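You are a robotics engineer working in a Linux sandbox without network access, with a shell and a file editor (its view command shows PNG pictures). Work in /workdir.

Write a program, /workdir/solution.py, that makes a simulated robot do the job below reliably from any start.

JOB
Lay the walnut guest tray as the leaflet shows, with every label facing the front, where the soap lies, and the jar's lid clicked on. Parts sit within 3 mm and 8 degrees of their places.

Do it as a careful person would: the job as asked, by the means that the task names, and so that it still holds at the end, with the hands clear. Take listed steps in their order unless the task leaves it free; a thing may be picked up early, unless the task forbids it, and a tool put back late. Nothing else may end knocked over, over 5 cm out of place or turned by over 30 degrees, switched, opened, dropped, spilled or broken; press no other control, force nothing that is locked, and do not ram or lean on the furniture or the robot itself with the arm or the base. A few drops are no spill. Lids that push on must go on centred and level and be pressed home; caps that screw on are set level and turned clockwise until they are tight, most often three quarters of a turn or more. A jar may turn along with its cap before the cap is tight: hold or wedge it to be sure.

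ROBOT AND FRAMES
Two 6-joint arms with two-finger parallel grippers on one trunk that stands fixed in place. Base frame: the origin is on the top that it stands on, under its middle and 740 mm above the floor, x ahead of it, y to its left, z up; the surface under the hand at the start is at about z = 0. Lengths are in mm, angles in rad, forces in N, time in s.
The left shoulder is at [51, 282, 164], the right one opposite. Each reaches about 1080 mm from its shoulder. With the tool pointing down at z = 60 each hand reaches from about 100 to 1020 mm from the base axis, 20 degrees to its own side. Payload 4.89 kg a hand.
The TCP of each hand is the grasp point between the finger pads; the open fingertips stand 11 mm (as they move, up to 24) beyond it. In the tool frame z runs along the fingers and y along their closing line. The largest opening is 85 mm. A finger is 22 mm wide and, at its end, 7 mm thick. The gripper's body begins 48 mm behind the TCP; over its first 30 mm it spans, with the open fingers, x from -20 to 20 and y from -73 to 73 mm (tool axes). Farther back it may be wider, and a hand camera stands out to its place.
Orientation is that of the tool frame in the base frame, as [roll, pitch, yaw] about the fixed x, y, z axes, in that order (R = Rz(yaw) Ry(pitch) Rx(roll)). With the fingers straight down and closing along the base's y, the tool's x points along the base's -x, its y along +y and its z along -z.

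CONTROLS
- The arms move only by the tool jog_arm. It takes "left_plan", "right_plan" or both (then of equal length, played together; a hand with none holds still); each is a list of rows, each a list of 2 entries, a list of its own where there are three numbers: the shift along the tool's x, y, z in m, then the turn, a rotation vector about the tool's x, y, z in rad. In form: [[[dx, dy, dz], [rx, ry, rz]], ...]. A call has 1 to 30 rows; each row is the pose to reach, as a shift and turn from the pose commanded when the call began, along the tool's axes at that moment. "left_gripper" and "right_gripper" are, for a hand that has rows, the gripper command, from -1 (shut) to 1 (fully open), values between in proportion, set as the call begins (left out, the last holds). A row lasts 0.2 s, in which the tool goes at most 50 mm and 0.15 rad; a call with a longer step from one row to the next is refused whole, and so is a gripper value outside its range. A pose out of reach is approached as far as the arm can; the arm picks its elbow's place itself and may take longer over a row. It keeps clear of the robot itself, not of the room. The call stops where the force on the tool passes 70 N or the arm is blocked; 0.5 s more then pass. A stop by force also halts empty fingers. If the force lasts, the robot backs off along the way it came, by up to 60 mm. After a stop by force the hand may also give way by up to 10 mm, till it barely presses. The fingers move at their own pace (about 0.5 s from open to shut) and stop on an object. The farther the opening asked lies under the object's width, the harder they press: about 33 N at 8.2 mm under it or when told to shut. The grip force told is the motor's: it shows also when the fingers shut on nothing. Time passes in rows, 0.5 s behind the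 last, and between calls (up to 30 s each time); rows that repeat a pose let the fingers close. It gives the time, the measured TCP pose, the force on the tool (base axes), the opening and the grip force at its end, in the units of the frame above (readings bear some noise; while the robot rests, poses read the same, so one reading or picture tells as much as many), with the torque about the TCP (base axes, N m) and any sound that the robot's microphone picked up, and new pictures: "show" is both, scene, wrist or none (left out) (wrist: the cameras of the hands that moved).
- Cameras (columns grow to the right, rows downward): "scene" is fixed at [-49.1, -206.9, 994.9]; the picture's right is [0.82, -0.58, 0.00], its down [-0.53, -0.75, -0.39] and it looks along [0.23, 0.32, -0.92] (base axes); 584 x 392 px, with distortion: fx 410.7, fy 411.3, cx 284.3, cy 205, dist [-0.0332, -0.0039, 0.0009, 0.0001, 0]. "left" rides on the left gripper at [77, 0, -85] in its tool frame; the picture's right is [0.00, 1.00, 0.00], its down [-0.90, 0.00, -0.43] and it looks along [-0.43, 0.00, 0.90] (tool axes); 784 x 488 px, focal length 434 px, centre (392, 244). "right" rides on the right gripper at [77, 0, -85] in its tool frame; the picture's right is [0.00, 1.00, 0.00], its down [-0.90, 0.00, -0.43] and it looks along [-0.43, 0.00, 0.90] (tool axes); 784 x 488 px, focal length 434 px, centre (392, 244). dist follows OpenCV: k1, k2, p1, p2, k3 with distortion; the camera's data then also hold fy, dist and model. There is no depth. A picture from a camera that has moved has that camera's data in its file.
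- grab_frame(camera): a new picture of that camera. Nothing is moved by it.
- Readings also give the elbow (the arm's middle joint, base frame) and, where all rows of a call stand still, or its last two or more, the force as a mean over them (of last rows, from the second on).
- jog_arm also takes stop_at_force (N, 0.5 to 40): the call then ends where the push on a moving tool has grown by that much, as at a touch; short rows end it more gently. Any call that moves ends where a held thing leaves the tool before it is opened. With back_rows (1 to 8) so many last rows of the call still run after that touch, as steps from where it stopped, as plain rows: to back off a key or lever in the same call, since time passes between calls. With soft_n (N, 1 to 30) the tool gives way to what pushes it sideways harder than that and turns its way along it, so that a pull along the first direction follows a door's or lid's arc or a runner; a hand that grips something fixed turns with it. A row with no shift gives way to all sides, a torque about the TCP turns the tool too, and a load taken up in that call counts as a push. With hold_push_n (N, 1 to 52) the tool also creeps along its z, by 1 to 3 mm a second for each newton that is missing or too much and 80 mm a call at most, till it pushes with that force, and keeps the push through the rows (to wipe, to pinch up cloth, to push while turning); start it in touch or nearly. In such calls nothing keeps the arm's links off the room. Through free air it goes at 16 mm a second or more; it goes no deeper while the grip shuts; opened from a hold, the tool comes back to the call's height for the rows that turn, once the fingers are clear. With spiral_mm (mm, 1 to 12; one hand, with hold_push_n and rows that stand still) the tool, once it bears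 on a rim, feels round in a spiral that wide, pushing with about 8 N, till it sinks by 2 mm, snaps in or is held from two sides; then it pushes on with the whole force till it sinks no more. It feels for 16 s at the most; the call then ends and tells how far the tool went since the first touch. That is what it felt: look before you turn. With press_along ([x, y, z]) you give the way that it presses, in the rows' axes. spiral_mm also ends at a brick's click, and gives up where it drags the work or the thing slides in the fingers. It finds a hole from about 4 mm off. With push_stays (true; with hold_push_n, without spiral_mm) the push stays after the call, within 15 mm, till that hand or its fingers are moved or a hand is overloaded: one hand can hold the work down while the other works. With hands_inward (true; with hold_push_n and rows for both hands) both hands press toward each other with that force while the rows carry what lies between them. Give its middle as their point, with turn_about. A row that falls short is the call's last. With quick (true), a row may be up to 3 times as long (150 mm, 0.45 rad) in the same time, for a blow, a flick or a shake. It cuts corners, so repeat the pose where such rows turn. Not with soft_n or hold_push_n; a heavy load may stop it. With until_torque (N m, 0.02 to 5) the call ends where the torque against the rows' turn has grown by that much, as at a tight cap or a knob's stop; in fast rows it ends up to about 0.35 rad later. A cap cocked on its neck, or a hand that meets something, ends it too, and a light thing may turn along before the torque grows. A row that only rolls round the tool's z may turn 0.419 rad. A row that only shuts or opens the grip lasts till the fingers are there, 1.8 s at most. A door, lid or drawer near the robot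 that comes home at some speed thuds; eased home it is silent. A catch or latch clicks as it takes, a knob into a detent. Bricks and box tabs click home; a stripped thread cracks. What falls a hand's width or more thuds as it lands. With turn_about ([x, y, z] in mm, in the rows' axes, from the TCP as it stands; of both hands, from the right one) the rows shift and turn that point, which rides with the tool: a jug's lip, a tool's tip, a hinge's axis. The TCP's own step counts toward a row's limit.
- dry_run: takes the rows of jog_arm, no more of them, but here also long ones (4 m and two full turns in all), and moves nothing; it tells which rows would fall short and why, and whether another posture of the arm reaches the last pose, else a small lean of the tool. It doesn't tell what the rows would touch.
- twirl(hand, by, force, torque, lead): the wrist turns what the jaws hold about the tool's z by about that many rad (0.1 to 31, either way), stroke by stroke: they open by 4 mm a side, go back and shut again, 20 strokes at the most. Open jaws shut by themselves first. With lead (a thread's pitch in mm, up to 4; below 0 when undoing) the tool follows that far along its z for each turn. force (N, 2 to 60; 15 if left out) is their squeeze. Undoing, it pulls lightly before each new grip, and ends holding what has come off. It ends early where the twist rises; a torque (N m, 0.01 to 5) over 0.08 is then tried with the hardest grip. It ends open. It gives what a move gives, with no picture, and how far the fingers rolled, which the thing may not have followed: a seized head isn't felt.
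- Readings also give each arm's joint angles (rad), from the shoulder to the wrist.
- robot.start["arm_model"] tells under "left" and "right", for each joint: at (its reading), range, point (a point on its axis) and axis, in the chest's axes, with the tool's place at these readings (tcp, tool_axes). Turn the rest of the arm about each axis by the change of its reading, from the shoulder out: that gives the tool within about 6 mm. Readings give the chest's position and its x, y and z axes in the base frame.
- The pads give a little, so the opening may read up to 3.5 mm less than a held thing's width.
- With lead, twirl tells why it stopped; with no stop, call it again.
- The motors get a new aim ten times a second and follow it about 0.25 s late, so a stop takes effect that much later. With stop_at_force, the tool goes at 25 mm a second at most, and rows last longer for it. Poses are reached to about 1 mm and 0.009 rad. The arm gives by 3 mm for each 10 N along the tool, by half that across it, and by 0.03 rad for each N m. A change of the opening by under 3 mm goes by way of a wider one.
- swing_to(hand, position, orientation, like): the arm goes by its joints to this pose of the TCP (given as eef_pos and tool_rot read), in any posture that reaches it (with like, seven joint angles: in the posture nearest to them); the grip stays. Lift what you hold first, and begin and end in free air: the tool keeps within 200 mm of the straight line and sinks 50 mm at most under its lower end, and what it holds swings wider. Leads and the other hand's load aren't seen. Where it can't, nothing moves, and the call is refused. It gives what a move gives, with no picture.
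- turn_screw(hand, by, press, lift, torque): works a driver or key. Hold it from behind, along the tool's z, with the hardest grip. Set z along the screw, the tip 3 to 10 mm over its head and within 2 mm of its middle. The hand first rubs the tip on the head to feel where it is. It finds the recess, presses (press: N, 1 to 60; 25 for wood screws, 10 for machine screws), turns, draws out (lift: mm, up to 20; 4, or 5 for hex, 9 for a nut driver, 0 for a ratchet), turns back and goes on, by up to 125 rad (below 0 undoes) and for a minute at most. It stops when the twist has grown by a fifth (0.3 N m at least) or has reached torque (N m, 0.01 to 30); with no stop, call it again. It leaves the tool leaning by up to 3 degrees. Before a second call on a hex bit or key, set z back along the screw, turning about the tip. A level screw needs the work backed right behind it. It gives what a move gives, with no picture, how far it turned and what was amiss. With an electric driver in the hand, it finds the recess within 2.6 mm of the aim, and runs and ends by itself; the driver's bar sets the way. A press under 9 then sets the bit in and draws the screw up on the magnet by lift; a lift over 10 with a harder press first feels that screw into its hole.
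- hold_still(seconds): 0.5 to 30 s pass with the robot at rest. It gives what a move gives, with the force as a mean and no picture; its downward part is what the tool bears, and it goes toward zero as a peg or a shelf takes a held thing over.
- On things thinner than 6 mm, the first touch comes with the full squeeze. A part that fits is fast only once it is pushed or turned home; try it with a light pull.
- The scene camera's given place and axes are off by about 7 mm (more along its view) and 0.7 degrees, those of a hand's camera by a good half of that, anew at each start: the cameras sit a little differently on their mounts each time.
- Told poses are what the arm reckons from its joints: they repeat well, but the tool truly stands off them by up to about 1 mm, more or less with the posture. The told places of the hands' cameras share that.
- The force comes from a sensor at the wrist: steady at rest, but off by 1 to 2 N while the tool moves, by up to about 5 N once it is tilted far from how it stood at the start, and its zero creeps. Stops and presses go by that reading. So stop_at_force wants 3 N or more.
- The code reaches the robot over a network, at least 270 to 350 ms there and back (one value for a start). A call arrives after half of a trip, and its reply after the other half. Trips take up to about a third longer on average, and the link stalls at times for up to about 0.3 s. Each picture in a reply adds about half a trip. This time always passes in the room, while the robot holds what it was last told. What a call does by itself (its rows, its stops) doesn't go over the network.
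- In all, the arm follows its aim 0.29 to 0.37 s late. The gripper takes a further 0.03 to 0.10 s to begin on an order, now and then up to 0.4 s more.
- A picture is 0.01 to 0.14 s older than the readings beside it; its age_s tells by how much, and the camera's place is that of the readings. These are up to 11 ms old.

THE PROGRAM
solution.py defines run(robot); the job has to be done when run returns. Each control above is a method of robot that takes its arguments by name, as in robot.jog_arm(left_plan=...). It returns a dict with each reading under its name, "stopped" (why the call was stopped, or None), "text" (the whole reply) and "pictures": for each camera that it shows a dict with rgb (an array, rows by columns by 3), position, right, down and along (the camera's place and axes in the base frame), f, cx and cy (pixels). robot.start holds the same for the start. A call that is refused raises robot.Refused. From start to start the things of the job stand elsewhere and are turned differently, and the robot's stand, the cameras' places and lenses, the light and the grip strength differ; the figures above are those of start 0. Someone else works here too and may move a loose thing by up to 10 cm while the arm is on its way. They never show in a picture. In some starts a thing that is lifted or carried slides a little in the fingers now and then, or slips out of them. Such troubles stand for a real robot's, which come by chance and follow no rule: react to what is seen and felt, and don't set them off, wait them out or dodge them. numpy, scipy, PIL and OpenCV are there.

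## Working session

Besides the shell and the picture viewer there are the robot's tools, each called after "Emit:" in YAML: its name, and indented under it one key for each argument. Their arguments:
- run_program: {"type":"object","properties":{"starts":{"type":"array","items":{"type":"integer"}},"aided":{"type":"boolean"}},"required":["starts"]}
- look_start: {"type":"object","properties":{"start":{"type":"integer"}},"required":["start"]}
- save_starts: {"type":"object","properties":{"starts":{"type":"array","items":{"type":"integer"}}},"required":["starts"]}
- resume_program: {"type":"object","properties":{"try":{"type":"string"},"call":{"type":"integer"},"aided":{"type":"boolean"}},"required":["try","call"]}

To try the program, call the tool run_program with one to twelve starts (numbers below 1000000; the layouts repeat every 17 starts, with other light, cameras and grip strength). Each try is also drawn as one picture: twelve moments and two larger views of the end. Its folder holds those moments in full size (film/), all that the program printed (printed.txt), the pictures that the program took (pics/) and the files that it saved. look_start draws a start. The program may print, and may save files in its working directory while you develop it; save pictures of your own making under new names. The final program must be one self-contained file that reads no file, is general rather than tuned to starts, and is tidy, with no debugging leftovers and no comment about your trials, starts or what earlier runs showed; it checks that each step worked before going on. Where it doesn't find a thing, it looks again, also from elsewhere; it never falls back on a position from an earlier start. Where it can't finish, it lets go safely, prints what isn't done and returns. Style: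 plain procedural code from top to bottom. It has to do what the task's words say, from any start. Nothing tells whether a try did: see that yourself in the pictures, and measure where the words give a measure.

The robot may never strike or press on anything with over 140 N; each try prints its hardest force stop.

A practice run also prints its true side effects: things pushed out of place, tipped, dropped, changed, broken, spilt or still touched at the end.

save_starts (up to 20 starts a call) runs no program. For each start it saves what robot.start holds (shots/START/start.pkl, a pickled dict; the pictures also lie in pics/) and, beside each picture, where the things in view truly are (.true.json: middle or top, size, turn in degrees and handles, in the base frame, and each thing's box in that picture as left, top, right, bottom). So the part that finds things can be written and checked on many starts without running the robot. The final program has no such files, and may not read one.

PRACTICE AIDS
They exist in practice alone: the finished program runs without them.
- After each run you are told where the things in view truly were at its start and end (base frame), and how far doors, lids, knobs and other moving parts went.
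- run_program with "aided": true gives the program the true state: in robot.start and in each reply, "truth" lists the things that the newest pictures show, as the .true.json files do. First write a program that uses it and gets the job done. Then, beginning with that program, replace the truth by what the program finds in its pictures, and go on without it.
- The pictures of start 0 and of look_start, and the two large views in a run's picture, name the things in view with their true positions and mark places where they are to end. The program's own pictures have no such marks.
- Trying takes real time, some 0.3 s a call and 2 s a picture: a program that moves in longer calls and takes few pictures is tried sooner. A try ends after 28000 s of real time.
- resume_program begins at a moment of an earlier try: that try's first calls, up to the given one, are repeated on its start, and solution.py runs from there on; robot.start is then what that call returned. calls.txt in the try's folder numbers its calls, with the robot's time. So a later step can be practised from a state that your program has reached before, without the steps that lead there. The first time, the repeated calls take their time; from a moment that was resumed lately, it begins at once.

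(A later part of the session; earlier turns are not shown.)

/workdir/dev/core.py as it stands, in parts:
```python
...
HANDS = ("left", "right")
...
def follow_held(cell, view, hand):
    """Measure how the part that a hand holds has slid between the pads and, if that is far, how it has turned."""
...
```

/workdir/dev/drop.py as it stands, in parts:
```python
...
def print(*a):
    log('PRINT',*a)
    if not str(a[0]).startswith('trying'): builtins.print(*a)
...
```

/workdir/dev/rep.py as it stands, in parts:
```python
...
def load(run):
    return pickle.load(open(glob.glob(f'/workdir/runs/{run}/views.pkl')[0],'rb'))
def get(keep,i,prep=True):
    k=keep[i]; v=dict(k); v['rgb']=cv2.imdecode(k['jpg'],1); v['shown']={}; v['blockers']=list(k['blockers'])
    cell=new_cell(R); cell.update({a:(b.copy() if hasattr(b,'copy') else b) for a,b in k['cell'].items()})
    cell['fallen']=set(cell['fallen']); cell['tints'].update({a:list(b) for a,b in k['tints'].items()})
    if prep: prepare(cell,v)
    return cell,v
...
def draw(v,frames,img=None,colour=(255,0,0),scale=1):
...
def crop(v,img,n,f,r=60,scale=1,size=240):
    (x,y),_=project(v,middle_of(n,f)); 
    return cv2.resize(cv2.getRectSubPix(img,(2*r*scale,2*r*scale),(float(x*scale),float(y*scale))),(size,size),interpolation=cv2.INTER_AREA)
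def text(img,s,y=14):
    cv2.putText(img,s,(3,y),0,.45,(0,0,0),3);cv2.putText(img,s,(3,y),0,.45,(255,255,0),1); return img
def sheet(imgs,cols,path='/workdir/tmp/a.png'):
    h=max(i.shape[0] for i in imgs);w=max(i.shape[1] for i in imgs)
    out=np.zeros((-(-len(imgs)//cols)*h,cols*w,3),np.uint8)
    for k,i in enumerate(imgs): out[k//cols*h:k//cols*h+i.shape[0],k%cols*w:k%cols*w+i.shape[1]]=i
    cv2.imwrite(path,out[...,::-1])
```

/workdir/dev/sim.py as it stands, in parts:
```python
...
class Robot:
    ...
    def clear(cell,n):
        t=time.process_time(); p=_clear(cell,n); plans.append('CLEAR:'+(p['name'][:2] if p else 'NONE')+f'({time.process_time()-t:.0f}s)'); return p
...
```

```bash
cd /workdir && cat src/f_search.py src/g_plan.py
```

```text
# ---------------------------------------------------------------------------------- looking about

UNCALIBRATED, ON_TRAY, ON_SUPPLY, SCENE_CALIBRATED = 0.025, 0.004, 0.007, 0.006


def counter_grid():
    x, y = np.mgrid[-130:480:25, -500:510:25].reshape(2, -1)
    points = np.c_[x, y, np.full(len(x), 25.0)]
    return points[distance(points, MAST + PEDESTALS["left"] + PEDESTALS["right"]) > 10]


def covered(cell, view, points):
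    """At which of these points a part would show in the view, up to its top."""
    hiders = things(cell, [name for name in THINGS if name != "leaflet"])
    near = np.linalg.norm(points - camera_of(view)[:3, 3], axis=1) < SIGHT_RANGE - 60
    return near & in_sight(view, points, hiders, 25) & in_sight(view, points * (1, 1, 0) + (0, 0, 75), hiders, 10)


def look_closely(cell, name, frame, headings, bonus):
    """A view of a part from near by and from none of the earlier headings, to which it adds its own; or None."""
    corners, hiders = apply(frame, hull_points(name)), things(cell, [name])

    def heading(view):
        return unit(camera_of(view)[:3, 3] - corners.mean(0))

    def worth(view):
        share = in_sight(view, corners, hiders, 20).mean()
        novelty = min([np.linalg.norm(heading(view) - earlier) for earlier in headings] + [0.7])
        return (share > 0.55) * (2 + 2 * share + 1.5 * novelty - doubt_from(cell, view, name, frame) + bonus(view))

    view = go_and_look(cell, [option for hand in calibrated_hands(cell) for option in viewpoints(
        cell, hand, corners.mean(0), (220, 280, 350, 440))], worth)
    headings += [heading(view)] if view else []
    return view


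def puzzle_out(cell, name, hint):
    """Find from several close views how a fallen part lies at a hint of it, if it is there."""
    views, headings, hiders = [], [], things(cell, [name])
    for _ in range(5):
        view = look_closely(cell, name, hint, headings, lambda view: 0.6 * (bool(views) and view["camera"] == views[0]["camera"]))
        views += [view] if view else []
        if len(views) >= 3:
            frame, lead = best_attitude(cell, views, name, middle_of(name, hint))
            shares = np.median([judge(view, name, fit([view], name, frame, hiders, (1, 1, 1, 0.01, 0.01, 0.01)), hiders)
                                for view in views], axis=0)
            if (shares < (0.4, *features_needed(cell, views[0], name))).any():
                return
            if lead > 0.06 or name not in LOOKS_THE_SAME:
                break
    if len(views) >= 3 and has_room(cell, name, frame):
        frames = frame @ twins(name) if "label" in PARTS[name] else frame[None]
        likeness = np.einsum("kij,ij->k", frames[:, :3, :3], cell["last seen"].get(name, np.eye(4))[:3, :3])
        set_pose(cell, name, frames[likeness.argmax()], 2.0)


def follow_hint(cell, name, least, tried):
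    """Go after the best hint of a fallen part, if it has this much promise and lies at none of the spots tried."""
    for promise, hint in sorted(cell["hints"][name], key=lambda entry: -entry[0]):
        if promise > least and all(np.linalg.norm(middle_of(name, hint) - spot) > 20 for spot in tried):
            tried.append(middle_of(name, hint))
            puzzle_out(cell, name, hint)
            return


def search(cell, names):
    """Look over the counter, first where they were last seen, until a hand's camera has shown these things."""
    points = counter_grid()
    weights = np.ones(len(points))
    for name in names:
        if name in cell["last seen"]:
            weights += 100 * np.exp(-(np.linalg.norm(points[:, :2] - cell["last seen"][name][:2, 3], axis=1) / 130) ** 2)
            cell["unseen"] = points[weights > 40]
    tried = {name: [] for name in names}
    for attempt in range(16):
        for name in names:
            if name in cell["fallen"] and name not in cell["poses"]:
                follow_hint(cell, name, 1.95 - 0.04 * attempt, tried[name])
        missing = [name for name in names if name not in cell["poses"]]
        vague = [name for name in names if name not in missing + ["leaflet"] and cell["doubts"][name] > SEEN_FROM_A_HAND]
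        if not missing and not (vague and attempt < 8):
            break
        if attempt == 10:
            cell["unseen"], cell["stops"] = points[:0], {}
        if attempt == 8:
            cell["fallen"].update(name for name in missing if name in PARTS)
        if "leaflet" in cell["poses"]:
            cell["floor"] = OVER_THINGS
        weights *= distance(points, things(cell, ["tray", "supply"])) > 0
        spots = np.vstack([points] + [middle_of(name, cell["poses"][name]) for name in vague])
        shares = np.r_[weights / weights.sum() * (4 if missing else 0), np.full(len(vague), 1.0)]
        options = overlooks(cell, "left") + overlooks(cell, "right")
        if attempt > 1:
            options += [option for hand in HANDS for option in viewpoints(
                cell, hand, spots[cell["random"].choice(len(spots), p=shares / shares.sum())], (380, 450))]
        view = go_and_look(cell, options, lambda view: shares[covered(cell, view, spots)].sum())
        if view is not None:
            weights[covered(cell, view, points)] *= 0.2
            cell["unseen"] = cell["unseen"][~covered(cell, view, cell["unseen"])]
    cell["unseen"] = points[:0]
    return all(name in cell["poses"] for name in names)


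def share_in_sight(cell, view, name, frame, border=4):
    return in_sight(view, outline(view, name, frame, 40)[0], things(cell, [name]), border).sum() / 40


def solve_mount(cell, views, name):
    """The mount of a camera and the pose of a thing with which all its views of that thing agree."""
    known, doubt, hiders = cell["poses"][name], cell["doubts"][name], things(cell, [name])
    spread = np.array([doubt, doubt, 0.5, 0.001, 0.001, doubt / 100, 5, 5, 5, 0.012, 0.012, 0.012])
    change, prior = np.zeros(12), np.diag(4 / spread ** 2)
    seen = [fit([view], name, view["shown"][name]["fitted"], hiders, (10, 10, 10, 0.03, 0.03, 0.1)) for view in views]
    terms = [edge_terms(view, name, frame, hiders, 1.5) for view, frame in zip(views, seen)]
    for _ in range(4):
        normal, right, misses = prior.copy(), -prior @ change, []
        for view, fitted, (points, gradients, _, weights) in zip(views, seen, terms):
            frame, camera = known @ nudge(change[:6]), view["told"] @ nudge(change[6:])
            apart = apply(camera @ inverse(camera_of(view)), points) - apply(frame @ inverse(fitted), points)
            offsets = (apart * gradients).sum(1)
            rows = np.c_[by_change(frame, points, gradients), -by_change(camera, points, gradients)]
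            normal += rows.T * weights @ rows / 8
            right += rows.T * weights @ offsets / 8
            misses.append(np.sqrt(np.average(offsets ** 2, weights=weights + 1e-9)))
        change += np.linalg.solve(normal, right)
    return nudge(change[6:]), known @ nudge(change[:6]), np.array(misses)


def calibrate(cell, hand, name, error):
    """Find how a hand's camera sits on its mount, from views of one of the trays with the hand turned differently."""
    if name not in cell["poses"] or (hand, name) in cell["given up"]:
        return False
    views, headings = [], []

    def worth(view):
        share, eye = share_in_sight(cell, view, name, cell["poses"][name]), camera_of(view)
        novelty = min([np.linalg.norm(eye[:3, 0] - heading) for heading in headings] + [1.5])
        return (share > 0.55) * (2 + 2 * share + novelty - np.linalg.norm(eye[:3, 3] - cell["poses"][name][:3, 3]) / 300)

    for _ in range(10):
        view = go_and_look(cell, viewpoints(cell, hand, middle_of(name, cell["poses"][name]), (200, 250, 310, 400)), worth)
        if view is None or name not in cell["poses"]:
            return False
        headings.append(camera_of(view)[:3, 0])
        if name in view["shown"]:
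            views.append(view)
        if len(views) >= 4:
            mount, frame, misses = solve_mount(cell, views, name)
            if misses.max() < 1.5:
                cell["mounts"][hand][:], cell["errors"][hand] = mount, error
                set_pose(cell, name, flattened(name, cell["poses"][name], frame), 300 * error)
                for view in views:
                    study(cell, view)
                return True
            del views[misses.argmax()]
    cell["given up"].add((hand, name))
    return False


def calibrate_hands(cell):
    """Calibrate each hand's camera that still needs it and now can be."""
    for hand in sorted(HANDS, key=lambda hand: cell["poses"]["tray"][1, 3] * MIRROR[hand][1]):
        if cell["errors"][hand] > ON_TRAY and not calibrate(cell, hand, "tray", ON_TRAY):
            if cell["errors"][hand] > ON_SUPPLY:
                calibrate(cell, hand, "supply", ON_SUPPLY)


def calibrated_hands(cell):
    return [hand for hand in HANDS if cell["errors"][hand] < UNCALIBRATED] or HANDS


def overview(cell):
    """A look from the scene camera with the arms raised, which calibrates it once the guest tray's pose is sure."""
    for hand in HANDS:
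        stand_upright(cell, hand)
    view = look(cell, "scene")
    if cell["errors"]["scene"] > SCENE_CALIBRATED and "tray" in view["shown"] and cell["doubts"]["tray"] < 3:
        cell["mounts"]["scene"][:], cell["errors"]["scene"] = solve_mount(cell, [view], "tray")[0], SCENE_CALIBRATED
        study(cell, view)


def sharpen(cell, name):
    """Look from a hand at a large thing, as long as its pose is in doubt."""
    for _ in range(2):
        if name in cell["poses"] and cell["doubts"][name] > 5:
            frame = cell["poses"][name]
            options = [option for hand in calibrated_hands(cell)
                       for option in overlooks(cell, hand) + viewpoints(cell, hand, middle_of(name, frame), (330, 450))]
            go_and_look(cell, options, lambda view: 6 * share_in_sight(cell, view, name, frame) - 3)


def label_odds(cell, views, name):
    """For each of a part's twin poses, the evidence that it is the true one."""
    frames = cell["poses"][name] @ twins(name)
    odds = np.array([label_evidence(cell, views, name, frame) for frame in frames])
    return odds - (0.15 * (np.arange(4) > 0) if name in cell["fallen"] else 2 * (frames[:, 2, 2] < 0))


def examine(cell, name, taker):
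    """Look at a part from close by, best with the hand that is to take it, until its pose and its label's side are certain."""
    views, headings, labelled = [], [], "label" in PARTS[name]
    for attempt in range(10):
        if name not in cell["poses"] and not search(cell, [name]):
            raise Trouble("the %s is nowhere to be seen" % name)
        frame = cell["poses"][name]
        views = [view for view in views if np.linalg.norm(
            middle_of(name, view["shown"][name]["frame"]) - middle_of(name, frame)) < 6]
        odds = label_odds(cell, views, name) if labelled else np.ones(1)
        second, first = np.sort(np.r_[-1, odds])[-2:]
        certain = first > max(0.5, second + 0.4) or second < -0.4 < first
        if len(views) >= 2 and (certain or attempt > 6):
            fitted = fit(views[-3:], name, frame, things(cell, [name]), (4, 4, 0.1, 0.002, 0.002, 0.1))
            set_pose(cell, name, flattened(name, frame, fitted), 1.0)
            if labelled:
                cell["poses"][name] = cell["poses"][name] @ twins(name)[label_odds(cell, views, name).argmax()]
            cell["examined"].add(name)
            return
        unknown = [] if certain else [frame @ twin for twin, odd in zip(twins(name), odds) if odd > -0.4]
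        view = look_closely(cell, name, frame, headings, lambda view: 0.6 * (view["camera"] == taker) + sum(
            label_in_sight(cell, view, name, side)[1] for side in unknown))
        if view is None:
            break
        if name in view["shown"]:
            views.append(view)
        elif len(headings) % 3 == 0 and len(views) < 2:
            cell["fallen"].add(name)
            lose(cell, name, frame)
    raise Trouble("the %s does not show clearly" % name)


# ---------------------------------------------------------------------------------- choosing grips

TILTS = (0.0, 0.3, -0.3, 0.55, -0.55, 0.8, -0.8)
TILTS_IF_LYING = TILTS + (1.05, -1.05, 1.3, -1.3, np.pi / 2, -np.pi / 2, 1.85, -1.85, 2.1, -2.1)
ON_ITS_SIDES = pose(pitch=np.array([1, -1, 0, 0]) * np.pi / 2, roll=np.array([0, 0, 1, -1]) * np.pi / 2)
FINGER_PLAY, WIDE_PLAY = 8.0, 13.0
GRIP_GAP = 1.5
SHALLOW_GRIP = 8.0
ROUND_TURNS = np.arange(24) * np.pi / 12


def place_of(cell, name):
    """Where a part belongs."""
    if name == "lid":
        return raised(cell["poses"]["jar"], JAR_HEIGHT - LID_PLUG)
    return cell["poses"]["tray"] @ pose((*PARTS[name]["place"], POCKET_FLOOR))


def grips(name, frame):
    """The ways to hold a part that rests at `frame`: tool poses in its frame, widths, and (yaw, tilt, tips' height)."""
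    half_x, half_y = PARTS[name]["blocks"][0][:2]
    yaws = ROUND_TURNS if is_round(name) else np.arange(4) * np.pi / 2
    tilts = TILTS if abs(frame[2, 2]) > 0.7 else TILTS_IF_LYING
    ways = np.array(list(itertools.product(yaws, tilts, PARTS[name]["grips"])))
    yaw, tilt, height = ways.T
    widths = 2 * np.where(np.abs(np.cos(yaw)) > 0.5, half_y, half_x)
    along, sideways = np.eye(3)[2], np.round(frame[2, :3]) * (1, 1, 0)
    pads = (height + 11 * np.abs(np.sin(tilt)) + PAD_MIDDLE * np.cos(tilt))[:, None] * along
    pads += sideways * max(19 - np.abs(sideways) @ (half_x, half_y, 0), 0)
    tools = pose(pads, yaw, tilt) @ DOWN @ pose((PAD_MIDDLE - tip_reach(widths))[:, None] * along)
    if frame[2, 2] < -0.7:
        tools = pose(along * PARTS[name]["blocks"][0][3]) @ DOWN @ tools
    return tools, widths, ways


def column(tools, name, frame):
    """Tool poses from a hover, in which a part that rested at `frame` clears all others, down to the grip."""
    hover = HOVER - min(apply(frame, hull_points(name))[:, 2].min(), 12)
    return np.stack([raised(tools, height) for height in (hover, 65, 35, 15, 0)], -3)


def grip_gaps(cell, hand, name, frame, in_part, widths):
    """For grips of a part at `frame`, the least gap on the way down to each; -1 where there is no way."""
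    tools = frame @ in_part
    joints, reachable = postures(hand, column(tools, name, frame), swing_range(cell, hand))
    joints, reachable = joints.reshape(len(tools), -1, 6), reachable.reshape(len(tools), -1).all(1)
    reachable &= (np.ptp(joints[..., 5], axis=1) < 1) & (tools[:, 2, 2] < -0.5)
    room, gaps = room_of(cell, [name]), np.full(len(tools), -1.0)
    for width in np.unique(widths[reachable]):
        chosen = reachable & (widths == width)
        around = clearance(hand, joints[chosen].reshape(-1, 6), width + FINGER_PLAY, room).reshape(chosen.sum(), -1)
        balls = hand_balls(width + FINGER_PLAY)
        own = distance(apply(tools[chosen], balls[:, :3]), solids_of(name, frame)) - balls[:, 3]
        closes = clearance(hand, joints[chosen, -1], width, room) > -0.5
        gaps[chosen] = np.where(closes & (own.min(1) > 2), (around - (8, 4, 2, 0, 0)).min(1), -1)
    return gaps


def room_beside(cell, hand, name, table, index):
    """How much room the other arm can leave for one grip of a table."""
    if (hand, index) not in table["rooms"]:
        tools = column(table["frame"] @ table["grips"][index], name, table["frame"])
        options = stand_by(cell, hand, solve(hand, tools)[0], table["widths"][index] + FINGER_PLAY)
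        table["rooms"][hand, index] = options[0][0] if options else 0
    return table["rooms"][hand, index]


def grip_table(cell, name, frame, taken_from=None):
    """The grips of a part at `frame`, with their gaps for each hand; those that have failed get none."""
    in_part, widths, ways = grips(name, frame if taken_from is None else taken_from)
    gaps = {hand: grip_gaps(cell, hand, name, frame, in_part, widths) for hand in HANDS}
    for hand, tool in cell["failed"].get(name, []):
        gaps[hand][np.abs((frame @ in_part - tool)[:, :3] * (1, 1, 1, 0.01)).max((1, 2)) < 0.2] = -1
    return dict(frame=frame, grips=in_part, widths=widths, ways=ways, gaps=gaps, rooms={})


def best_grip(cell, name, start, goal):
    """The best hand and grip to take a part from one pose to another, given as grip tables, or None."""
    ways, may_turn = start["ways"], is_round(name) and start["frame"][2, 2] > 0.7 and start is not goal
    pairs = (ways[:, None, 1:] == ways[:, 1:]).all(2) if may_turn else np.eye(len(ways), dtype=bool)
    leans = [np.arccos(np.clip(-(table["frame"] @ table["grips"])[:, 2, 2], -1, 1)) for table in (start, goal)]
    costs = leans[0] ** 2 + leans[1] ** 2 + ways[:, 2] / 100 + 2 * (PARTS[name]["blocks"][0][3] - ways[:, 2] < SHALLOW_GRIP)
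    options, plans = [], []
    for hand in HANDS:
        gaps = start["gaps"][hand], goal["gaps"][hand]
        for first, second in np.argwhere(pairs & (np.minimum.outer(*gaps) > GRIP_GAP)):
            cost = costs[first] + 3 / gaps[0][first] + 3 / gaps[1][second] + 40 * cell["errors"][hand]
            options.append((cost, hand, first, second))
    for cost, hand, first, second in sorted(options):
        if plans and cost > min(plan["cost"] for plan in plans):
            break
        room = room_beside(cell, hand, name, start, first)
        room = room and min(room, room_beside(cell, hand, name, goal, second))
        if room > 0:
            plans.append(dict(name=name, hand=hand, grip=start["grips"][first], width=start["widths"][first],
                              cost=cost + 12 / room - 0.4))
    return min(plans, key=lambda plan: plan["cost"], default=None)


def free_spots(cell, name, turn=np.eye(4)):
    """Poses on the open counter between the things, where a part can be set down for a new grip."""
    x, y = np.mgrid[-60:400:15, -400:400:15].reshape(2, -1)
    spots = np.c_[x, y, np.full(len(x), 3.0)]
    counter = cv2.convexHull(np.array(cell["stood"], np.float32))
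    spots = spots[[cv2.pointPolygonTest(counter, (float(x), float(y)), False) >= 0 for x, y, _ in spots]]
    solids = room_of(cell, [name]) + MAST + PEDESTALS["left"] + PEDESTALS["right"]
    low, high = distance(spots, solids, 70), distance(spots + (0, 0, 60), solids, 110)
    room = np.minimum(low + 40, high) * (low > np.linalg.norm(apply(turn, hull_points(name))[:, :2], axis=1).max() + 8)
    chosen = []
    for index in np.argsort(-room)[:np.count_nonzero(room)]:
        if all(np.linalg.norm(spots[index] - spot) > 45 for spot in chosen):
            chosen.append(spots[index])
    return [pose((*spot[:2], 0), yaw) @ turn for spot in chosen[:8] for yaw in np.arange(0, 2 * np.pi, np.pi / 3)]


def is_within_reach(cell, name):
    """Whether a part can be gripped both where it is and in its place."""
    tables = (grip_table(cell, name, frame) for frame in (cell["poses"][name], place_of(cell, name)))
    return all(best_grip(cell, name, table, table) for table in tables)


def plans_to_spots(cell, start, name, turn=np.eye(4)):
    """Plans that take a part from the pose of a grip table to one free spot after another."""
    for spot in free_spots(cell, name, turn):
        plan = best_grip(cell, name, start, grip_table(cell, name, spot, start["frame"]))
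        if plan:
            yield dict(plan, spot=spot)


def plan_move(cell, name):
    """A hand and grip that take a part to its place, or else to a spot from which another grip does better."""
    if not is_within_reach(cell, name):
        return None
    frame = cell["poses"][name]
    start, goal = grip_table(cell, name, frame), grip_table(cell, name, place_of(cell, name))
    direct = frame[2, 2] > 0.99 and best_grip(cell, name, start, goal)
    if direct and direct["cost"] < 2.4:
        return direct
    plans = [direct] if direct else []
    for first in plans_to_spots(cell, start, name):
        second = best_grip(cell, name, grip_table(cell, name, first["spot"]), goal)
        if second:
            plans.append(dict(first, cost=first["cost"] + second["cost"] + 0.3))
        if len(plans) > 5:
            break
    if not plans and frame[2, 2] < 0.7:
        side = grounded(name, ON_ITS_SIDES[np.argmax(ON_ITS_SIDES[:, 2, :3] @ frame[2, :3])])
        plans = itertools.islice((plan for plan in plans_to_spots(cell, start, name, side)
                                  if any(plans_to_spots(cell, grip_table(cell, name, plan["spot"]), name))), 3)
    return min(plans, key=lambda plan: plan["cost"], default=None)


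def supposing(cell, changes):
    """The cell as it would be with some parts elsewhere, or gone where their pose is None."""
    return cell | {"poses": {name: frame for name, frame in (cell["poses"] | changes).items() if frame is not None}}


def plan_clearing(cell, name):
    """A plan that sets aside one of the fewest loose parts that keep the hands from this one, or None."""
    loose = [part for part in PARTS if part != name and part in cell["poses"] and part not in cell["placed"]]
    for group in itertools.chain(*(itertools.combinations(loose, count) for count in (1, 2))):
        gone = dict.fromkeys(group)
        for part in group if is_within_reach(supposing(cell, gone), name) else ():
            for plan in plans_to_spots(cell, grip_table(cell, part, cell["poses"][part]), part):
                if is_within_reach(supposing(cell, gone | {part: plan["spot"]}), name):
                    return plan
    return None
```

```bash
cd /workdir && cat src/h_handle.py; cat dev/watch.py; cat dev/dig.sh; cat tmp/t19.py; cat dev/rep.py
```

```text
# ---------------------------------------------------------------------------------- handling

PATIENCE = 3000.0
SQUEEZE = 9.0
LAST_LOOK = 45.0
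TOLERANCE, TURN_TOLERANCE = 3.0, np.radians(8)


def downward(cell, hand):
    """Straight down, in the tool's axes."""
    return (-tool_now(cell, hand)[2, :3]).tolist()


def descend(cell, hand, goal):
    """Go to a pose among the things, where nothing should be touched."""
    if slide(cell, hand, goal, stop_at_force=8):
        raise Trouble("the %s hand met something" % hand)


def take(cell, plan):
    """Grip a part as planned, if it is still where it was, and lift it."""
    name, hand, grip, width = plan["name"], plan["hand"], plan["grip"], plan["width"]
    planned = cell["poses"][name]

    def gap_at(frame):
        return grip_gaps(cell, hand, name, frame, grip[None], np.array([width]))[0]

    opening = width + np.clip(FINGER_PLAY + 2 * (gap_at(planned) - 3), FINGER_PLAY, WIDE_PLAY)
    cell["failed"].setdefault(name, []).append((hand, planned @ grip))
    if not travel(cell, hand, column(planned @ grip, name, planned), opening):
        raise Trouble("there is no clear way to the %s" % name)
    for height in (LAST_LOOK, 0):
        look(cell, hand)
        frame = cell["poses"].get(name)
        if name not in cell["examined"] or gap_between(name, planned, frame) > 6:
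            cell["examined"].discard(name)
            raise Trouble("the %s has been moved" % name)
        if gap_at(frame) < 0:
            raise Trouble("there is too little room beside the %s" % name)
        descend(cell, hand, raised(frame @ grip, height))
    settle(cell, hand, frame @ grip)
    in_hand = inverse(tool_now(cell, hand)) @ frame
    set_opening(cell, hand, width - SQUEEZE, 5)
    if abs(opening_now(cell, hand) - width + 1) > 3.5:
        set_opening(cell, hand, max(opening, opening_now(cell, hand) + FINGER_PLAY))
        cell["examined"].discard(name)
        raise Trouble("the fingers did not close on the %s" % name)
    cell["failed"][name].pop()
    cell["stops"].clear()
    cell["held"][hand], cell["last seen"][name] = (name, in_hand), cell["poses"].pop(name)
    rise(cell, hand)


def carry(cell, hand, goal):
    """Bring a held part over a pose; gives the turn with which it came, as a round part may have any, or None."""
    name, in_hand = cell["held"][hand]
    width = held_width(cell, hand)
    turns = pose(yaw=ROUND_TURNS if is_round(name) else np.zeros(1))
    choice = turns @ inverse(in_hand)
    gaps = grip_gaps(cell, hand, name, goal, choice, np.full(len(turns), width))
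    for index in np.argsort(-gaps)[:np.count_nonzero(gaps > 0.5)]:
        if travel(cell, hand, column(goal @ choice[index], name, goal)):
            return turns[index]
        cell["failed"].setdefault(name, []).append((hand, goal @ choice[index]))
    return None


def let_go(cell, hand, frame):
    """Open the fingers round a part that rests at `frame`, and leave it."""
    name, width = cell["held"][hand][0], held_width(cell, hand)
    cell["held"][hand] = None
    set_pose(cell, name, frame, 2.0)
    set_opening(cell, hand, width + FINGER_PLAY)
    rise(cell, hand)


def set_down(cell, hand, spot):
    """Stand a held part on a free spot, if there is a way there."""
    turn = carry(cell, hand, spot)
    if turn is None:
        return False
    look(cell, hand)
    name, in_hand = cell["held"][hand]
    tool = spot @ turn @ inverse(in_hand)
    slide(cell, hand, raised(tool, 8), stop_at_force=4) or slide(cell, hand, raised(tool, -10), 2.0, stop_at_force=4)
    let_go(cell, hand, spot @ turn)
    if name not in look(cell, hand)["shown"]:
        cell["fallen"].add(name)
    if name in cell["fallen"] and (spot[2, 2] > 0.7 or is_round(name)):
        cell["examined"].discard(name)
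    return True


def aim(cell, hand, turn):
    """The tool's pose that puts a held part in its place, from one picture of both the part and the guest tray."""
    name, before = cell["held"][hand]
    view = look(cell, hand)
    in_hand = cell["held"][hand][1]
    if gap_between(name, before, in_hand) > FAR_SLIDE:
        raise Trouble("the %s has slid too far in the fingers" % name)
    if name not in view["shown"] and name not in cell["gripped anew"]:
        cell["gripped anew"].add(name)
        raise Trouble("the %s does not show between the fingers" % name)
    follow_tray(cell, view)
    return place_of(cell, name) @ turn @ inverse(in_hand)


def put_in_place(cell, hand):
    """Lower a held part into its place; if it lands on the rim, push it in, or else feel for the hole."""
    name = cell["held"][hand][0]
    depth = LID_PLUG if name == "lid" else TRAY_TOP - POCKET_FLOOR
    for _ in range(3):
        expected = place_of(cell, name)
        turn = carry(cell, hand, expected)
        if turn is None:
            raise Trouble("there is no clear way to the place of the %s" % name)
        tool = aim(cell, hand, turn)
        if gap_between(name, expected, place_of(cell, name)) < 6:
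            break

    def is_in():
        return tool_now(cell, hand)[2, 3] - tool[2, 3] < 0.55 * depth

    for radius in (3, 4, 6):
        descend(cell, hand, raised(tool, depth + 6))
        tool = aim(cell, hand, turn)
        settle(cell, hand, raised(tool, depth + 4))
        slide(cell, hand, raised(tool, -9), 2.0, stop_at_force=4)
        for feeling in ({}, {"spiral_mm": radius}):
            if not is_in():
                jog(cell, hand, [tool_now(cell, hand)] * 4, hold_push_n=8, press_along=downward(cell, hand), **feeling)
        if is_in():
            let_go(cell, hand, place_of(cell, name) @ turn)
            cell["placed"].add(name)
            return
    cell["failed"].setdefault(name, []).append((hand, tool))
    raise Trouble("the %s does not go into its place" % name)


def is_in_place(cell, view, name):
    """Whether a view shows a laid part in its place, with its label to the front; None if it cannot tell."""
    goal, hiders = place_of(cell, name), things(cell, [name])
    if judge(view, name, goal, hiders)[0] < 0.35:
        return None
    frame = fit([view], name, goal, hiders, (1, 1, 2, 0.01, 0.01, 0.02), None, (6, 5, 4, 3, 2, 2))
    _, edges, colour = judge(view, name, frame, hiders)
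    error = change_of(inverse(goal) @ frame) * (1, 1, 0.5, 1, 1, 1)
    if "label" in PARTS[name] and label_evidence(cell, [view], name, frame) < -0.6:
        return False
    if edges > 0.6 and np.linalg.norm(error[:3]) < TOLERANCE and np.linalg.norm(error[3:]) < TURN_TOLERANCE:
        return True
    return False if edges < 0.45 or colour < 0.1 or np.linalg.norm(error[:3]) > 1.5 * TOLERANCE else None


def confirm(cell, names, view=None):
    """Look until each of these laid parts is seen in its place, or twice seen not to be; those count as lost."""
    votes, headings = dict.fromkeys(names, 0), []
    for _ in range(6):
        if view:
            follow_tray(cell, view)
        for name in list(votes) if view else []:
            verdict = is_in_place(cell, view, name)
            votes[name] += verdict is False
            if votes[name] == 2:
                lose(cell, name, place_of(cell, name))
            if verdict or votes[name] == 2:
                del votes[name]
        if not votes:
            return
        frames = {name: place_of(cell, name) for name in votes}
        middle = np.mean([middle_of(name, frame) for name, frame in frames.items()], axis=0)

        def worth(view):
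            shares = [in_sight(view, apply(frame, hull_points(name)), things(cell, [name])).mean() + (
                label_in_sight(cell, view, name, frame)[1] if "label" in PARTS[name] else 0) for name, frame in frames.items()]
            ray = unit(camera_of(view)[:3, 3] - middle)
            return 2 * np.mean(shares) + 2 * min([np.linalg.norm(ray - heading) for heading in headings] + [0.5])

        hands = [hand for hand in HANDS if cell["errors"][hand] == min(cell["errors"].values())] or HANDS
        view = go_and_look(cell, [option for hand in hands for option in viewpoints(cell, hand, middle, (260, 330))], worth)
        headings += [unit(camera_of(view)[:3, 3] - middle)] if view else []


def press_lid(cell):
    """Press the lid home with shut fingertips on its middle, until it clicks."""
    lid = place_of(cell, "lid")
    yaw, tilt = np.array(list(itertools.product(np.arange(16) * np.pi / 8, TILTS[:5]))).T
    tips = np.c_[11 * np.sign(tilt), np.zeros(len(tilt)), np.full(len(tilt), -tip_reach(0))]
    choice = pose((0, 0, PARTS["lid"]["blocks"][0][3] + 5), yaw, tilt) @ DOWN @ pose(tips)
    options = [(3 / gap + 4 * tilt[index] ** 2 + length_of([joints_now(cell, hand), solve(hand, lid @ choice[index])[0][0]]) / 5000,
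                hand, index) for hand in HANDS
               for index, gap in enumerate(grip_gaps(cell, hand, "lid", lid, choice, np.zeros(len(choice)))) if gap > GRIP_GAP]
    for _, hand, index in sorted(options)[:12]:
        if not travel(cell, hand, column(lid @ choice[index], "lid", lid), 0):
            continue
        descend(cell, hand, raised(lid @ choice[index], 6))
        slide(cell, hand, raised(lid @ choice[index], -9), 2.0, stop_at_force=4)
        for push in (10, 15, 22, 30, 40):
            jog(cell, hand, [tool_now(cell, hand)] * 4, hold_push_n=push, press_along=downward(cell, hand))
            if has_clicked(cell) and push > 10:
                break
        rise(cell, hand)
        return


def has_clicked(cell):
    return any("snap" in sound or "click" in sound for sound in cell["heard"])


def recover(cell):
    """After trouble: both hands empty and above the things."""
    for hand in HANDS:
        try:
            rise(cell, hand)
            if cell["held"][hand]:
                name, in_hand = cell["held"][hand]
                if not any(set_down(cell, hand, spot) for spot in free_spots(cell, name) + [cell["last seen"][name]]):
                    slide(cell, hand, raised(tool_now(cell, hand), -1.5 * HOVER), 5.0, stop_at_force=4)
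                    let_go(cell, hand, tool_now(cell, hand) @ in_hand)
                    lose(cell, name, cell["poses"][name])
        except (Trouble, cell["robot"].Refused) as trouble:
            print("while recovering:", trouble)


def move(cell, plan):
    """Take a part as planned, and lay it in its place or stand it on the plan's spot."""
    take(cell, plan)
    if "spot" not in plan:
        cell["heard"].clear()
        put_in_place(cell, plan["hand"])
        confirm(cell, [plan["name"]], look(cell, plan["hand"]))
    elif not set_down(cell, plan["hand"], plan["spot"]):
        raise Trouble("there is no clear way to set the %s down" % plan["name"])


def lay(cell, name):
    """Bring one part to its place, in as many moves as that takes."""
    for _ in range(20):
        if name in cell["placed"] or (name == "lid" and "jar" not in cell["placed"]) or cell["reading"]["clock"] > PATIENCE:
            return
        try:
            lost = [part for part in PARTS if part not in cell["poses"] and part not in cell["given up"]]
            if not search(cell, lost):
                cell["given up"].update(part for part in lost if part not in cell["poses"])
            if name not in cell["poses"]:
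                return
            calibrate_hands(cell)
            plan = plan_move(cell, name) or plan_clearing(cell, name) or dict(name=name, hand=None)
            if plan["name"] not in cell["examined"]:
                examine(cell, plan["name"], plan["hand"])
            elif plan["hand"]:
                move(cell, plan)
            elif cell["failed"].pop(name, None) or cell["stops"]:
                cell["stops"].clear()
            else:
                return
        except (Trouble, cell["robot"].Refused) as trouble:
            print("trying again:", trouble)
            recover(cell)


def survey(cell):
    """Find all the things and calibrate the cameras; tells whether the guest tray was found."""
    study(cell, new_view(cell, "scene", cell["robot"].start["pictures"]["scene"]))
    overview(cell)
    search(cell, THINGS)
    if "tray" not in cell["poses"]:
        return False
    cell["floor"] = OVER_THINGS
    cell["stood"] = [frame[:2, 3] for frame in cell["poses"].values()]
    calibrate_hands(cell)
    overview(cell)
    for name in ("leaflet", "supply"):
        sharpen(cell, name)
    return True


def new_cell(robot):
    cameras = HANDS + ("scene",)
    return {"robot": robot, "reading": robot.start, "heard": [], "random": np.random.default_rng(0),
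            "mounts": {camera: np.eye(4) for camera in cameras}, "errors": dict.fromkeys(cameras, UNCALIBRATED),
            "tints": {camera: [] for camera in cameras}, "floor": LEAFLET_TOP + 20, "unseen": counter_grid(),
            "poses": {}, "doubts": {}, "last seen": {}, "failed": {}, "held": dict.fromkeys(HANDS),
            "hints": {name: [] for name in PARTS}, "trails": {hand: [] for hand in HANDS}, "stops": {},
            "fallen": set(), "examined": set(), "placed": set(), "gripped anew": set(), "given up": set()}


def run(robot):
    cell, clicked = new_cell(robot), False
    try:
        for _ in range(3 if survey(cell) else 0):
            for name in PARTS:
                if name not in cell["placed"]:
                    lay(cell, name)
            if "lid" in cell["placed"] and not clicked:
                press_lid(cell)
                clicked = has_clicked(cell)
            hidden = {"jar"} if "lid" in cell["placed"] else set()
            confirm(cell, [name for name in PARTS if name in cell["placed"] - hidden])
            clicked &= "lid" in cell["placed"]
            if clicked and len(cell["placed"]) == len(PARTS):
                break
        for hand in HANDS:
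            stand_upright(cell, hand)
    except (Trouble, robot.Refused) as trouble:
        print("stopping:", trouble)
        recover(cell)
    undone = ["the %s is not in its place" % name for name in PARTS if name not in cell["placed"]]
    undone += [] if clicked else ["the lid is not clicked on"]
    print("Not done: " + "; ".join(undone) if undone else "The guest tray is laid.")
import pickle,time,traceback,builtins,functools
NAMES={'walnut guest tray':'tray','body lotion bottle':'lotion','mouth rinse bottle':'rinse','dental kit carton':'dental kit','shower cap carton':'shower cap','wrapped face soap':'soap','cotton pad jar':'jar','bamboo jar lid':'lid','guest tray leaflet':'leaflet','white supply tray':'supply'}
CAP=900; LOG=open('log.txt','w'); KEEP=[]; CUR={}
np.set_printoptions(suppress=True,precision=2,linewidth=170)
def log(*a): builtins.print(*a,file=LOG,flush=True)
def print(*a):
    log('PRINT',*a)
    if not str(a[0]).startswith('trying'): builtins.print(*a)
class Spy:
    def __init__(s,robot): s.r=robot; s.start=robot.start; s.Refused=robot.Refused; s.n=0; s.odd=0; s.last=robot.start.get('truth')
    def __getattr__(s,n):
        def f(**k):
            if s.n>CAP or s.odd>25: raise RuntimeError('call cap')
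            o=getattr(s.r,n)(**k); s.n+=1
            if n not in ('grab_frame','dry_run'):
                odd=[l for l in o['text'].split('\n') if not re.match(r'(clock|left_|right_|chest|left joints|right joints|head pan|stops so|truth|hardest press)',l) and 'by as much as was asked' not in l]
                if odd: log('  !',s.n,o['clock'],odd)
                if 'out of reach' in o['text']: s.odd+=1; log('     joints',*[(np.delete(o[h+'_joint angles'],2),solve(h,pose(o[h+'_eef_pos'],*o[h+'_tool_rot'][::-1]))[0][0]) for h in HANDS if h+'_plan' in k])
            if o.get('pictures'): s.last=o.get('truth')
            if 'spiral_mm' in k: log('  SPIRAL',k['spiral_mm'])
            return o
        return f
STACK=[]
def traced(name,show=lambda r:''):
    g=globals(); inner=g[name]
    def f(cell,*a,**k):
        STACK.append(name); t=time.process_time()
        try:
            r=inner(cell,*a,**k)
            log(' '*len(STACK)+name,*[x for x in a if isinstance(x,str)],'->',show(r),'| call',cell['robot'].n,'clock',cell['reading']['clock'],'cpu',round(time.process_time()-t))
            return r
        finally: STACK.pop()
    g[name]=f
for n_ in('examine','take','put_in_place','confirm','press_lid','recover','survey','sharpen','overview'): traced(n_)
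for n_ in('calibrate','set_down'): traced(n_,str)
for n_ in('plan_move','plan_clearing'): traced(n_,lambda p:p and (p['name'],p['hand'],round(float(p['cost']),2),'tilt',round(float(np.arccos(min(1,abs(p['grip'][2,2])))),2),p['spot'][:3,3] if 'spot' in p else ''))
_study,_lose,_place,_mount,_run,_new=study,lose,is_in_place,solve_mount,run,new_cell
def study(cell,view):
    before=dict(cell['poses']); held=dict(cell['held']); again='truth' in view
    if not again:
        view['truth']=cell['robot'].last
        KEEP.append({k:v for k,v in view.items() if k not in('rgb','shown')}|dict(jpg=cv2.imencode('.png',view['rgb'])[1],mount=view['mount'].copy(),blockers=list(view['blockers']),stack=list(STACK),call=cell['robot'].n,tints={k:v[:1500] for k,v in cell['tints'].items() if k==view['camera']},cell={k:(v.copy() if hasattr(v,'copy') else v) for k,v in cell.items() if k in('poses','doubts','fallen','placed','held','errors','examined','last seen')}))
    _study(cell,view); notes=[]
    for n,f in cell['poses'].items():
        if n not in before: notes.append(f'+{n}{f[:3,3].round()}'+('' if f[2,2]>.9 else 'LYING'))
        elif np.linalg.norm(f[:3,3]-before[n][:3,3])>max(8,2*KEEP[-1]['cell']['doubts'].get(n,0)): notes.append(f'MOVED {n}{(f-before[n])[:3,3].round()}')
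    for h,x in held.items():
        if x and cell['held'][h] and h==view['camera']: notes.append(f"held{change_of(cell['held'][h][1]@inverse(x[1]))[:3].round(1)}"+('' if x[0] in view['shown'] else 'UNSEEN'))
    for t in view['truth'] or []:
        n=NAMES.get(t['name'])
        if n in view['shown'] and n in cell['poses']:
            e=np.linalg.norm(cell['poses'][n][:2,3]-t['centre'][:2])
            if t['tilt']<5 and e>2.5+1.5*cell['doubts'][n]: notes.append(f"ERR {n} {e:.0f}/{cell['doubts'][n]:.0f}")
            if n in cell['examined'] and 'label' in PARTS[n] and t['tilt']<5 and abs((np.degrees(yaw_of(cell['poses'][n]))-t['yaw']+180)%360-180)>6: notes.append(f"YAWERR {n} {np.degrees(yaw_of(cell['poses'][n])):.0f} {t['yaw']}")
    log('      view',len(KEEP)-1,'again' if again else '',view['camera'][0],STACK[-1:],''.join(n[:2] for n in view['shown']),*notes)
    return view
def lose(cell,name,frame): log('  LOSE',name,frame[:3,3]); _lose(cell,name,frame)
def is_in_place(cell,view,name):
    r=_place(cell,view,name)
    if not r: log('      inplace',name,r)
    return r
def solve_mount(cell,views,name):
    r=_mount(cell,views,name); log('      mount',change_of(r[0])*(1,1,1,57,57,57),'miss',r[2]); return r
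def run(robot):
    try: _run(Spy(robot))
    except Exception as e: log(traceback.format_exc()); builtins.print('EXC',repr(e)[:150])
    pickle.dump(KEEP,open('views.pkl','wb'))
#!/bin/bash
# short digest of runs matching $1
for d in /workdir/runs/$1; do
echo "== $(basename $d): $(grep -c ' view ' $d/log.txt) views, $(grep -c SPIRAL $d/log.txt) spirals, $(tail -1 $d/calls.txt | cut -d' ' -f1-3)"
grep -E "PRINT|LOSE|ERR|MOVED|UNSEEN|LYING|out of reach|joints|Error|False|inplace|set_down|plan_move.*(None|array)|^  ! " $d/log.txt | grep -v -E "\[.set_down.\] [a-z]* *(held[^U]*)?$|calibrate .* -> False|it sank and bears|heard: snap'\]|guest tray is laid|where the push|touch" | sed 's/^ *//' | cut -c1-${2:-170} | head -${3:-25}
done
import sys; sys.path.insert(0,'/workdir/dev')
from rep import *
imgs=[]
for spec in sys.argv[1:]:
    run,name,ids=spec.split(':'); keep=load(run)
    for i in eval(ids):
        cell,v=get(keep,i); known=cell['poses'].get(name); hid=things(cell,[name])
        if known is None: continue
        doubt, near = cell["doubts"][name], doubt_from(cell, v, name, known)
        s=refine(cell,v,name,known,depth_picture(v,v['blockers']+hid),doubt+near+3)
        t=[(t['centre'],t['yaw'],t['tilt']) for t in v['truth'] if NAMES.get(t['name'])==name]
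        print(run[-3:],i,name,round(doubt,1),round(near,1),known[:3,3],s['fitted'][:3,3],np.array(judge(v,name,known,hid)),np.array(judge(v,name,s['fitted'],hid)),t)
        im=draw(v,{name:known},scale=2); im=draw(v,{name:s['fitted']},im,(0,0,255),2); d=np.linalg.norm(camera_of(v)[:3,3]-known[:3,3])
        imgs.append(text(crop(v,im,name,known,int(434*60/d),2,256),f'{run[-3:]} {i}'))
sheet(imgs,5)
"""Replay saved views of a run."""
import os,sys,glob,pickle
os.environ['OMP_NUM_THREADS']='1';os.environ['OPENBLAS_NUM_THREADS']='1'
sys.path.insert(0,'/workdir/dev')
from core import *
import core
np.set_printoptions(suppress=True,precision=2,linewidth=170)
NAMES={'walnut guest tray':'tray','body lotion bottle':'lotion','mouth rinse bottle':'rinse','dental kit carton':'dental kit','shower cap carton':'shower cap','wrapped face soap':'soap','cotton pad jar':'jar','bamboo jar lid':'lid','guest tray leaflet':'leaflet','white supply tray':'supply'}
class R: start={}
def load(run):
    return pickle.load(open(glob.glob(f'/workdir/runs/{run}/views.pkl')[0],'rb'))
def get(keep,i,prep=True):
    k=keep[i]; v=dict(k); v['rgb']=cv2.imdecode(k['jpg'],1); v['shown']={}; v['blockers']=list(k['blockers'])
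    cell=new_cell(R); cell.update({a:(b.copy() if hasattr(b,'copy') else b) for a,b in k['cell'].items()})
    cell['fallen']=set(cell['fallen']); cell['tints'].update({a:list(b) for a,b in k['tints'].items()})
    if prep: prepare(cell,v)
    return cell,v
def truth(v):
    out={}
    for t in v['truth'] or []:
        n=NAMES.get(t['name'])
        if n:
            h={'tray':10.5,'supply':7,'leaflet':133}.get(n) or max(b[3] for b in PARTS[n]['blocks'])/2
            out[n]=pose(np.array(t['centre'])-(0,0,h),np.radians(t['yaw'])) if t['tilt']<20 else None
    return out
def draw(v,frames,img=None,colour=(255,0,0),scale=1):
    img=cv2.resize(v['rgb'],None,fx=scale,fy=scale,interpolation=cv2.INTER_CUBIC) if img is None else img
    for n,f in frames.items():
        if f is None: continue
        p,o,_=outline(v,n,f,120)
        if len(p)==0: continue
        for (x,y),d in zip(*project(v,p)):
            if d>20 and abs(x)<5000 and abs(y)<5000: cv2.circle(img,(int((x+.5)*scale),int((y+.5)*scale)),1 if scale>2 else 0,colour,-1)
    return img
def crop(v,img,n,f,r=60,scale=1,size=240):
    (x,y),_=project(v,middle_of(n,f)); 
    return cv2.resize(cv2.getRectSubPix(img,(2*r*scale,2*r*scale),(float(x*scale),float(y*scale))),(size,size),interpolation=cv2.INTER_AREA)
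def text(img,s,y=14):
    cv2.putText(img,s,(3,y),0,.45,(0,0,0),3);cv2.putText(img,s,(3,y),0,.45,(255,255,0),1); return img
def sheet(imgs,cols,path='/workdir/tmp/a.png'):
    h=max(i.shape[0] for i in imgs);w=max(i.shape[1] for i in imgs)
    out=np.zeros((-(-len(imgs)//cols)*h,cols*w,3),np.uint8)
    for k,i in enumerate(imgs): out[k//cols*h:k//cols*h+i.shape[0],k%cols*w:k%cols*w+i.shape[1]]=i
    cv2.imwrite(path,out[...,::-1])
```

```bash
cd /workdir && cat > tmp/t20.py <<'EOF'
import sys; sys.path.insert(0,'/workdir/dev')
from rep import *
import core
J=core.judge; rec=[]
def judge2(v,n,f,h):
    r=J(v,n,f,h); rec.append((n,np.array(r),f)); return r
core.judge=judge2
imgs=[]
for run in sorted(glob.glob('/workdir/runs/'+sys.argv[1])):
    run=os.path.basename(run); keep=load(run)
    for i,k in enumerate(keep):
        h=k['camera']
        if h in HANDS and k['cell']['held'][h]:
            cell,v=get(keep,i); rec.clear(); name=cell['held'][h][0]
            follow_held(cell,v,h)
            if name not in v['shown'] or len(rec)>1 or rec[0][1][1]<0.6 or rec[0][1][2]<0.3:
                print(run,i,name,k['stack'][-1],name in v['shown'],[r[1] for r in rec])
                im=draw(v,{name:rec[0][2]},scale=2)
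                imgs.append(text(crop(v,im,name,rec[0][2],150,2,256),f'{run[-3:]} {i}'))
sheet(imgs[:20],5)
EOF
timeout 550 python tmp/t20.py "036_start*"; grep -c "meet the robot" runs/0{27,28,29,36}*/log.txt | grep -v ":0"
```

```text
036_start154 20 lotion put_in_place True [array([1.  , 0.59, 0.41]), array([1.  , 0.77, 0.62])]
036_start172 54 shower cap put_in_place True [array([1.  , 0.48, 0.83])]
036_start172 100 lid put_in_place True [array([1.  , 0.7 , 0.17])]
036_start176 40 shower cap put_in_place True [array([1.  , 0.82, 0.97]), array([1.  , 0.82, 0.97])]
036_start176 103 lid put_in_place False [array([1.  , 0.67, 0.09]), array([1.  , 0.67, 0.09])]
036_start176 112 lid set_down True [array([1.  , 0.36, 0.37]), array([1.  , 0.59, 0.61])]
036_start185 46 shower cap put_in_place True [array([1.  , 0.6 , 0.88])]
036_start185 60 jar put_in_place True [array([1.  , 0.59, 0.57])]
036_start185 61 jar put_in_place True [array([1.  , 0.57, 0.44])]
036_start188 31 rinse put_in_place True [array([1.  , 0.47, 0.66]), array([1.  , 0.66, 0.71])]
runs/027_start141/log.txt:5
runs/036_start176/log.txt:17
```

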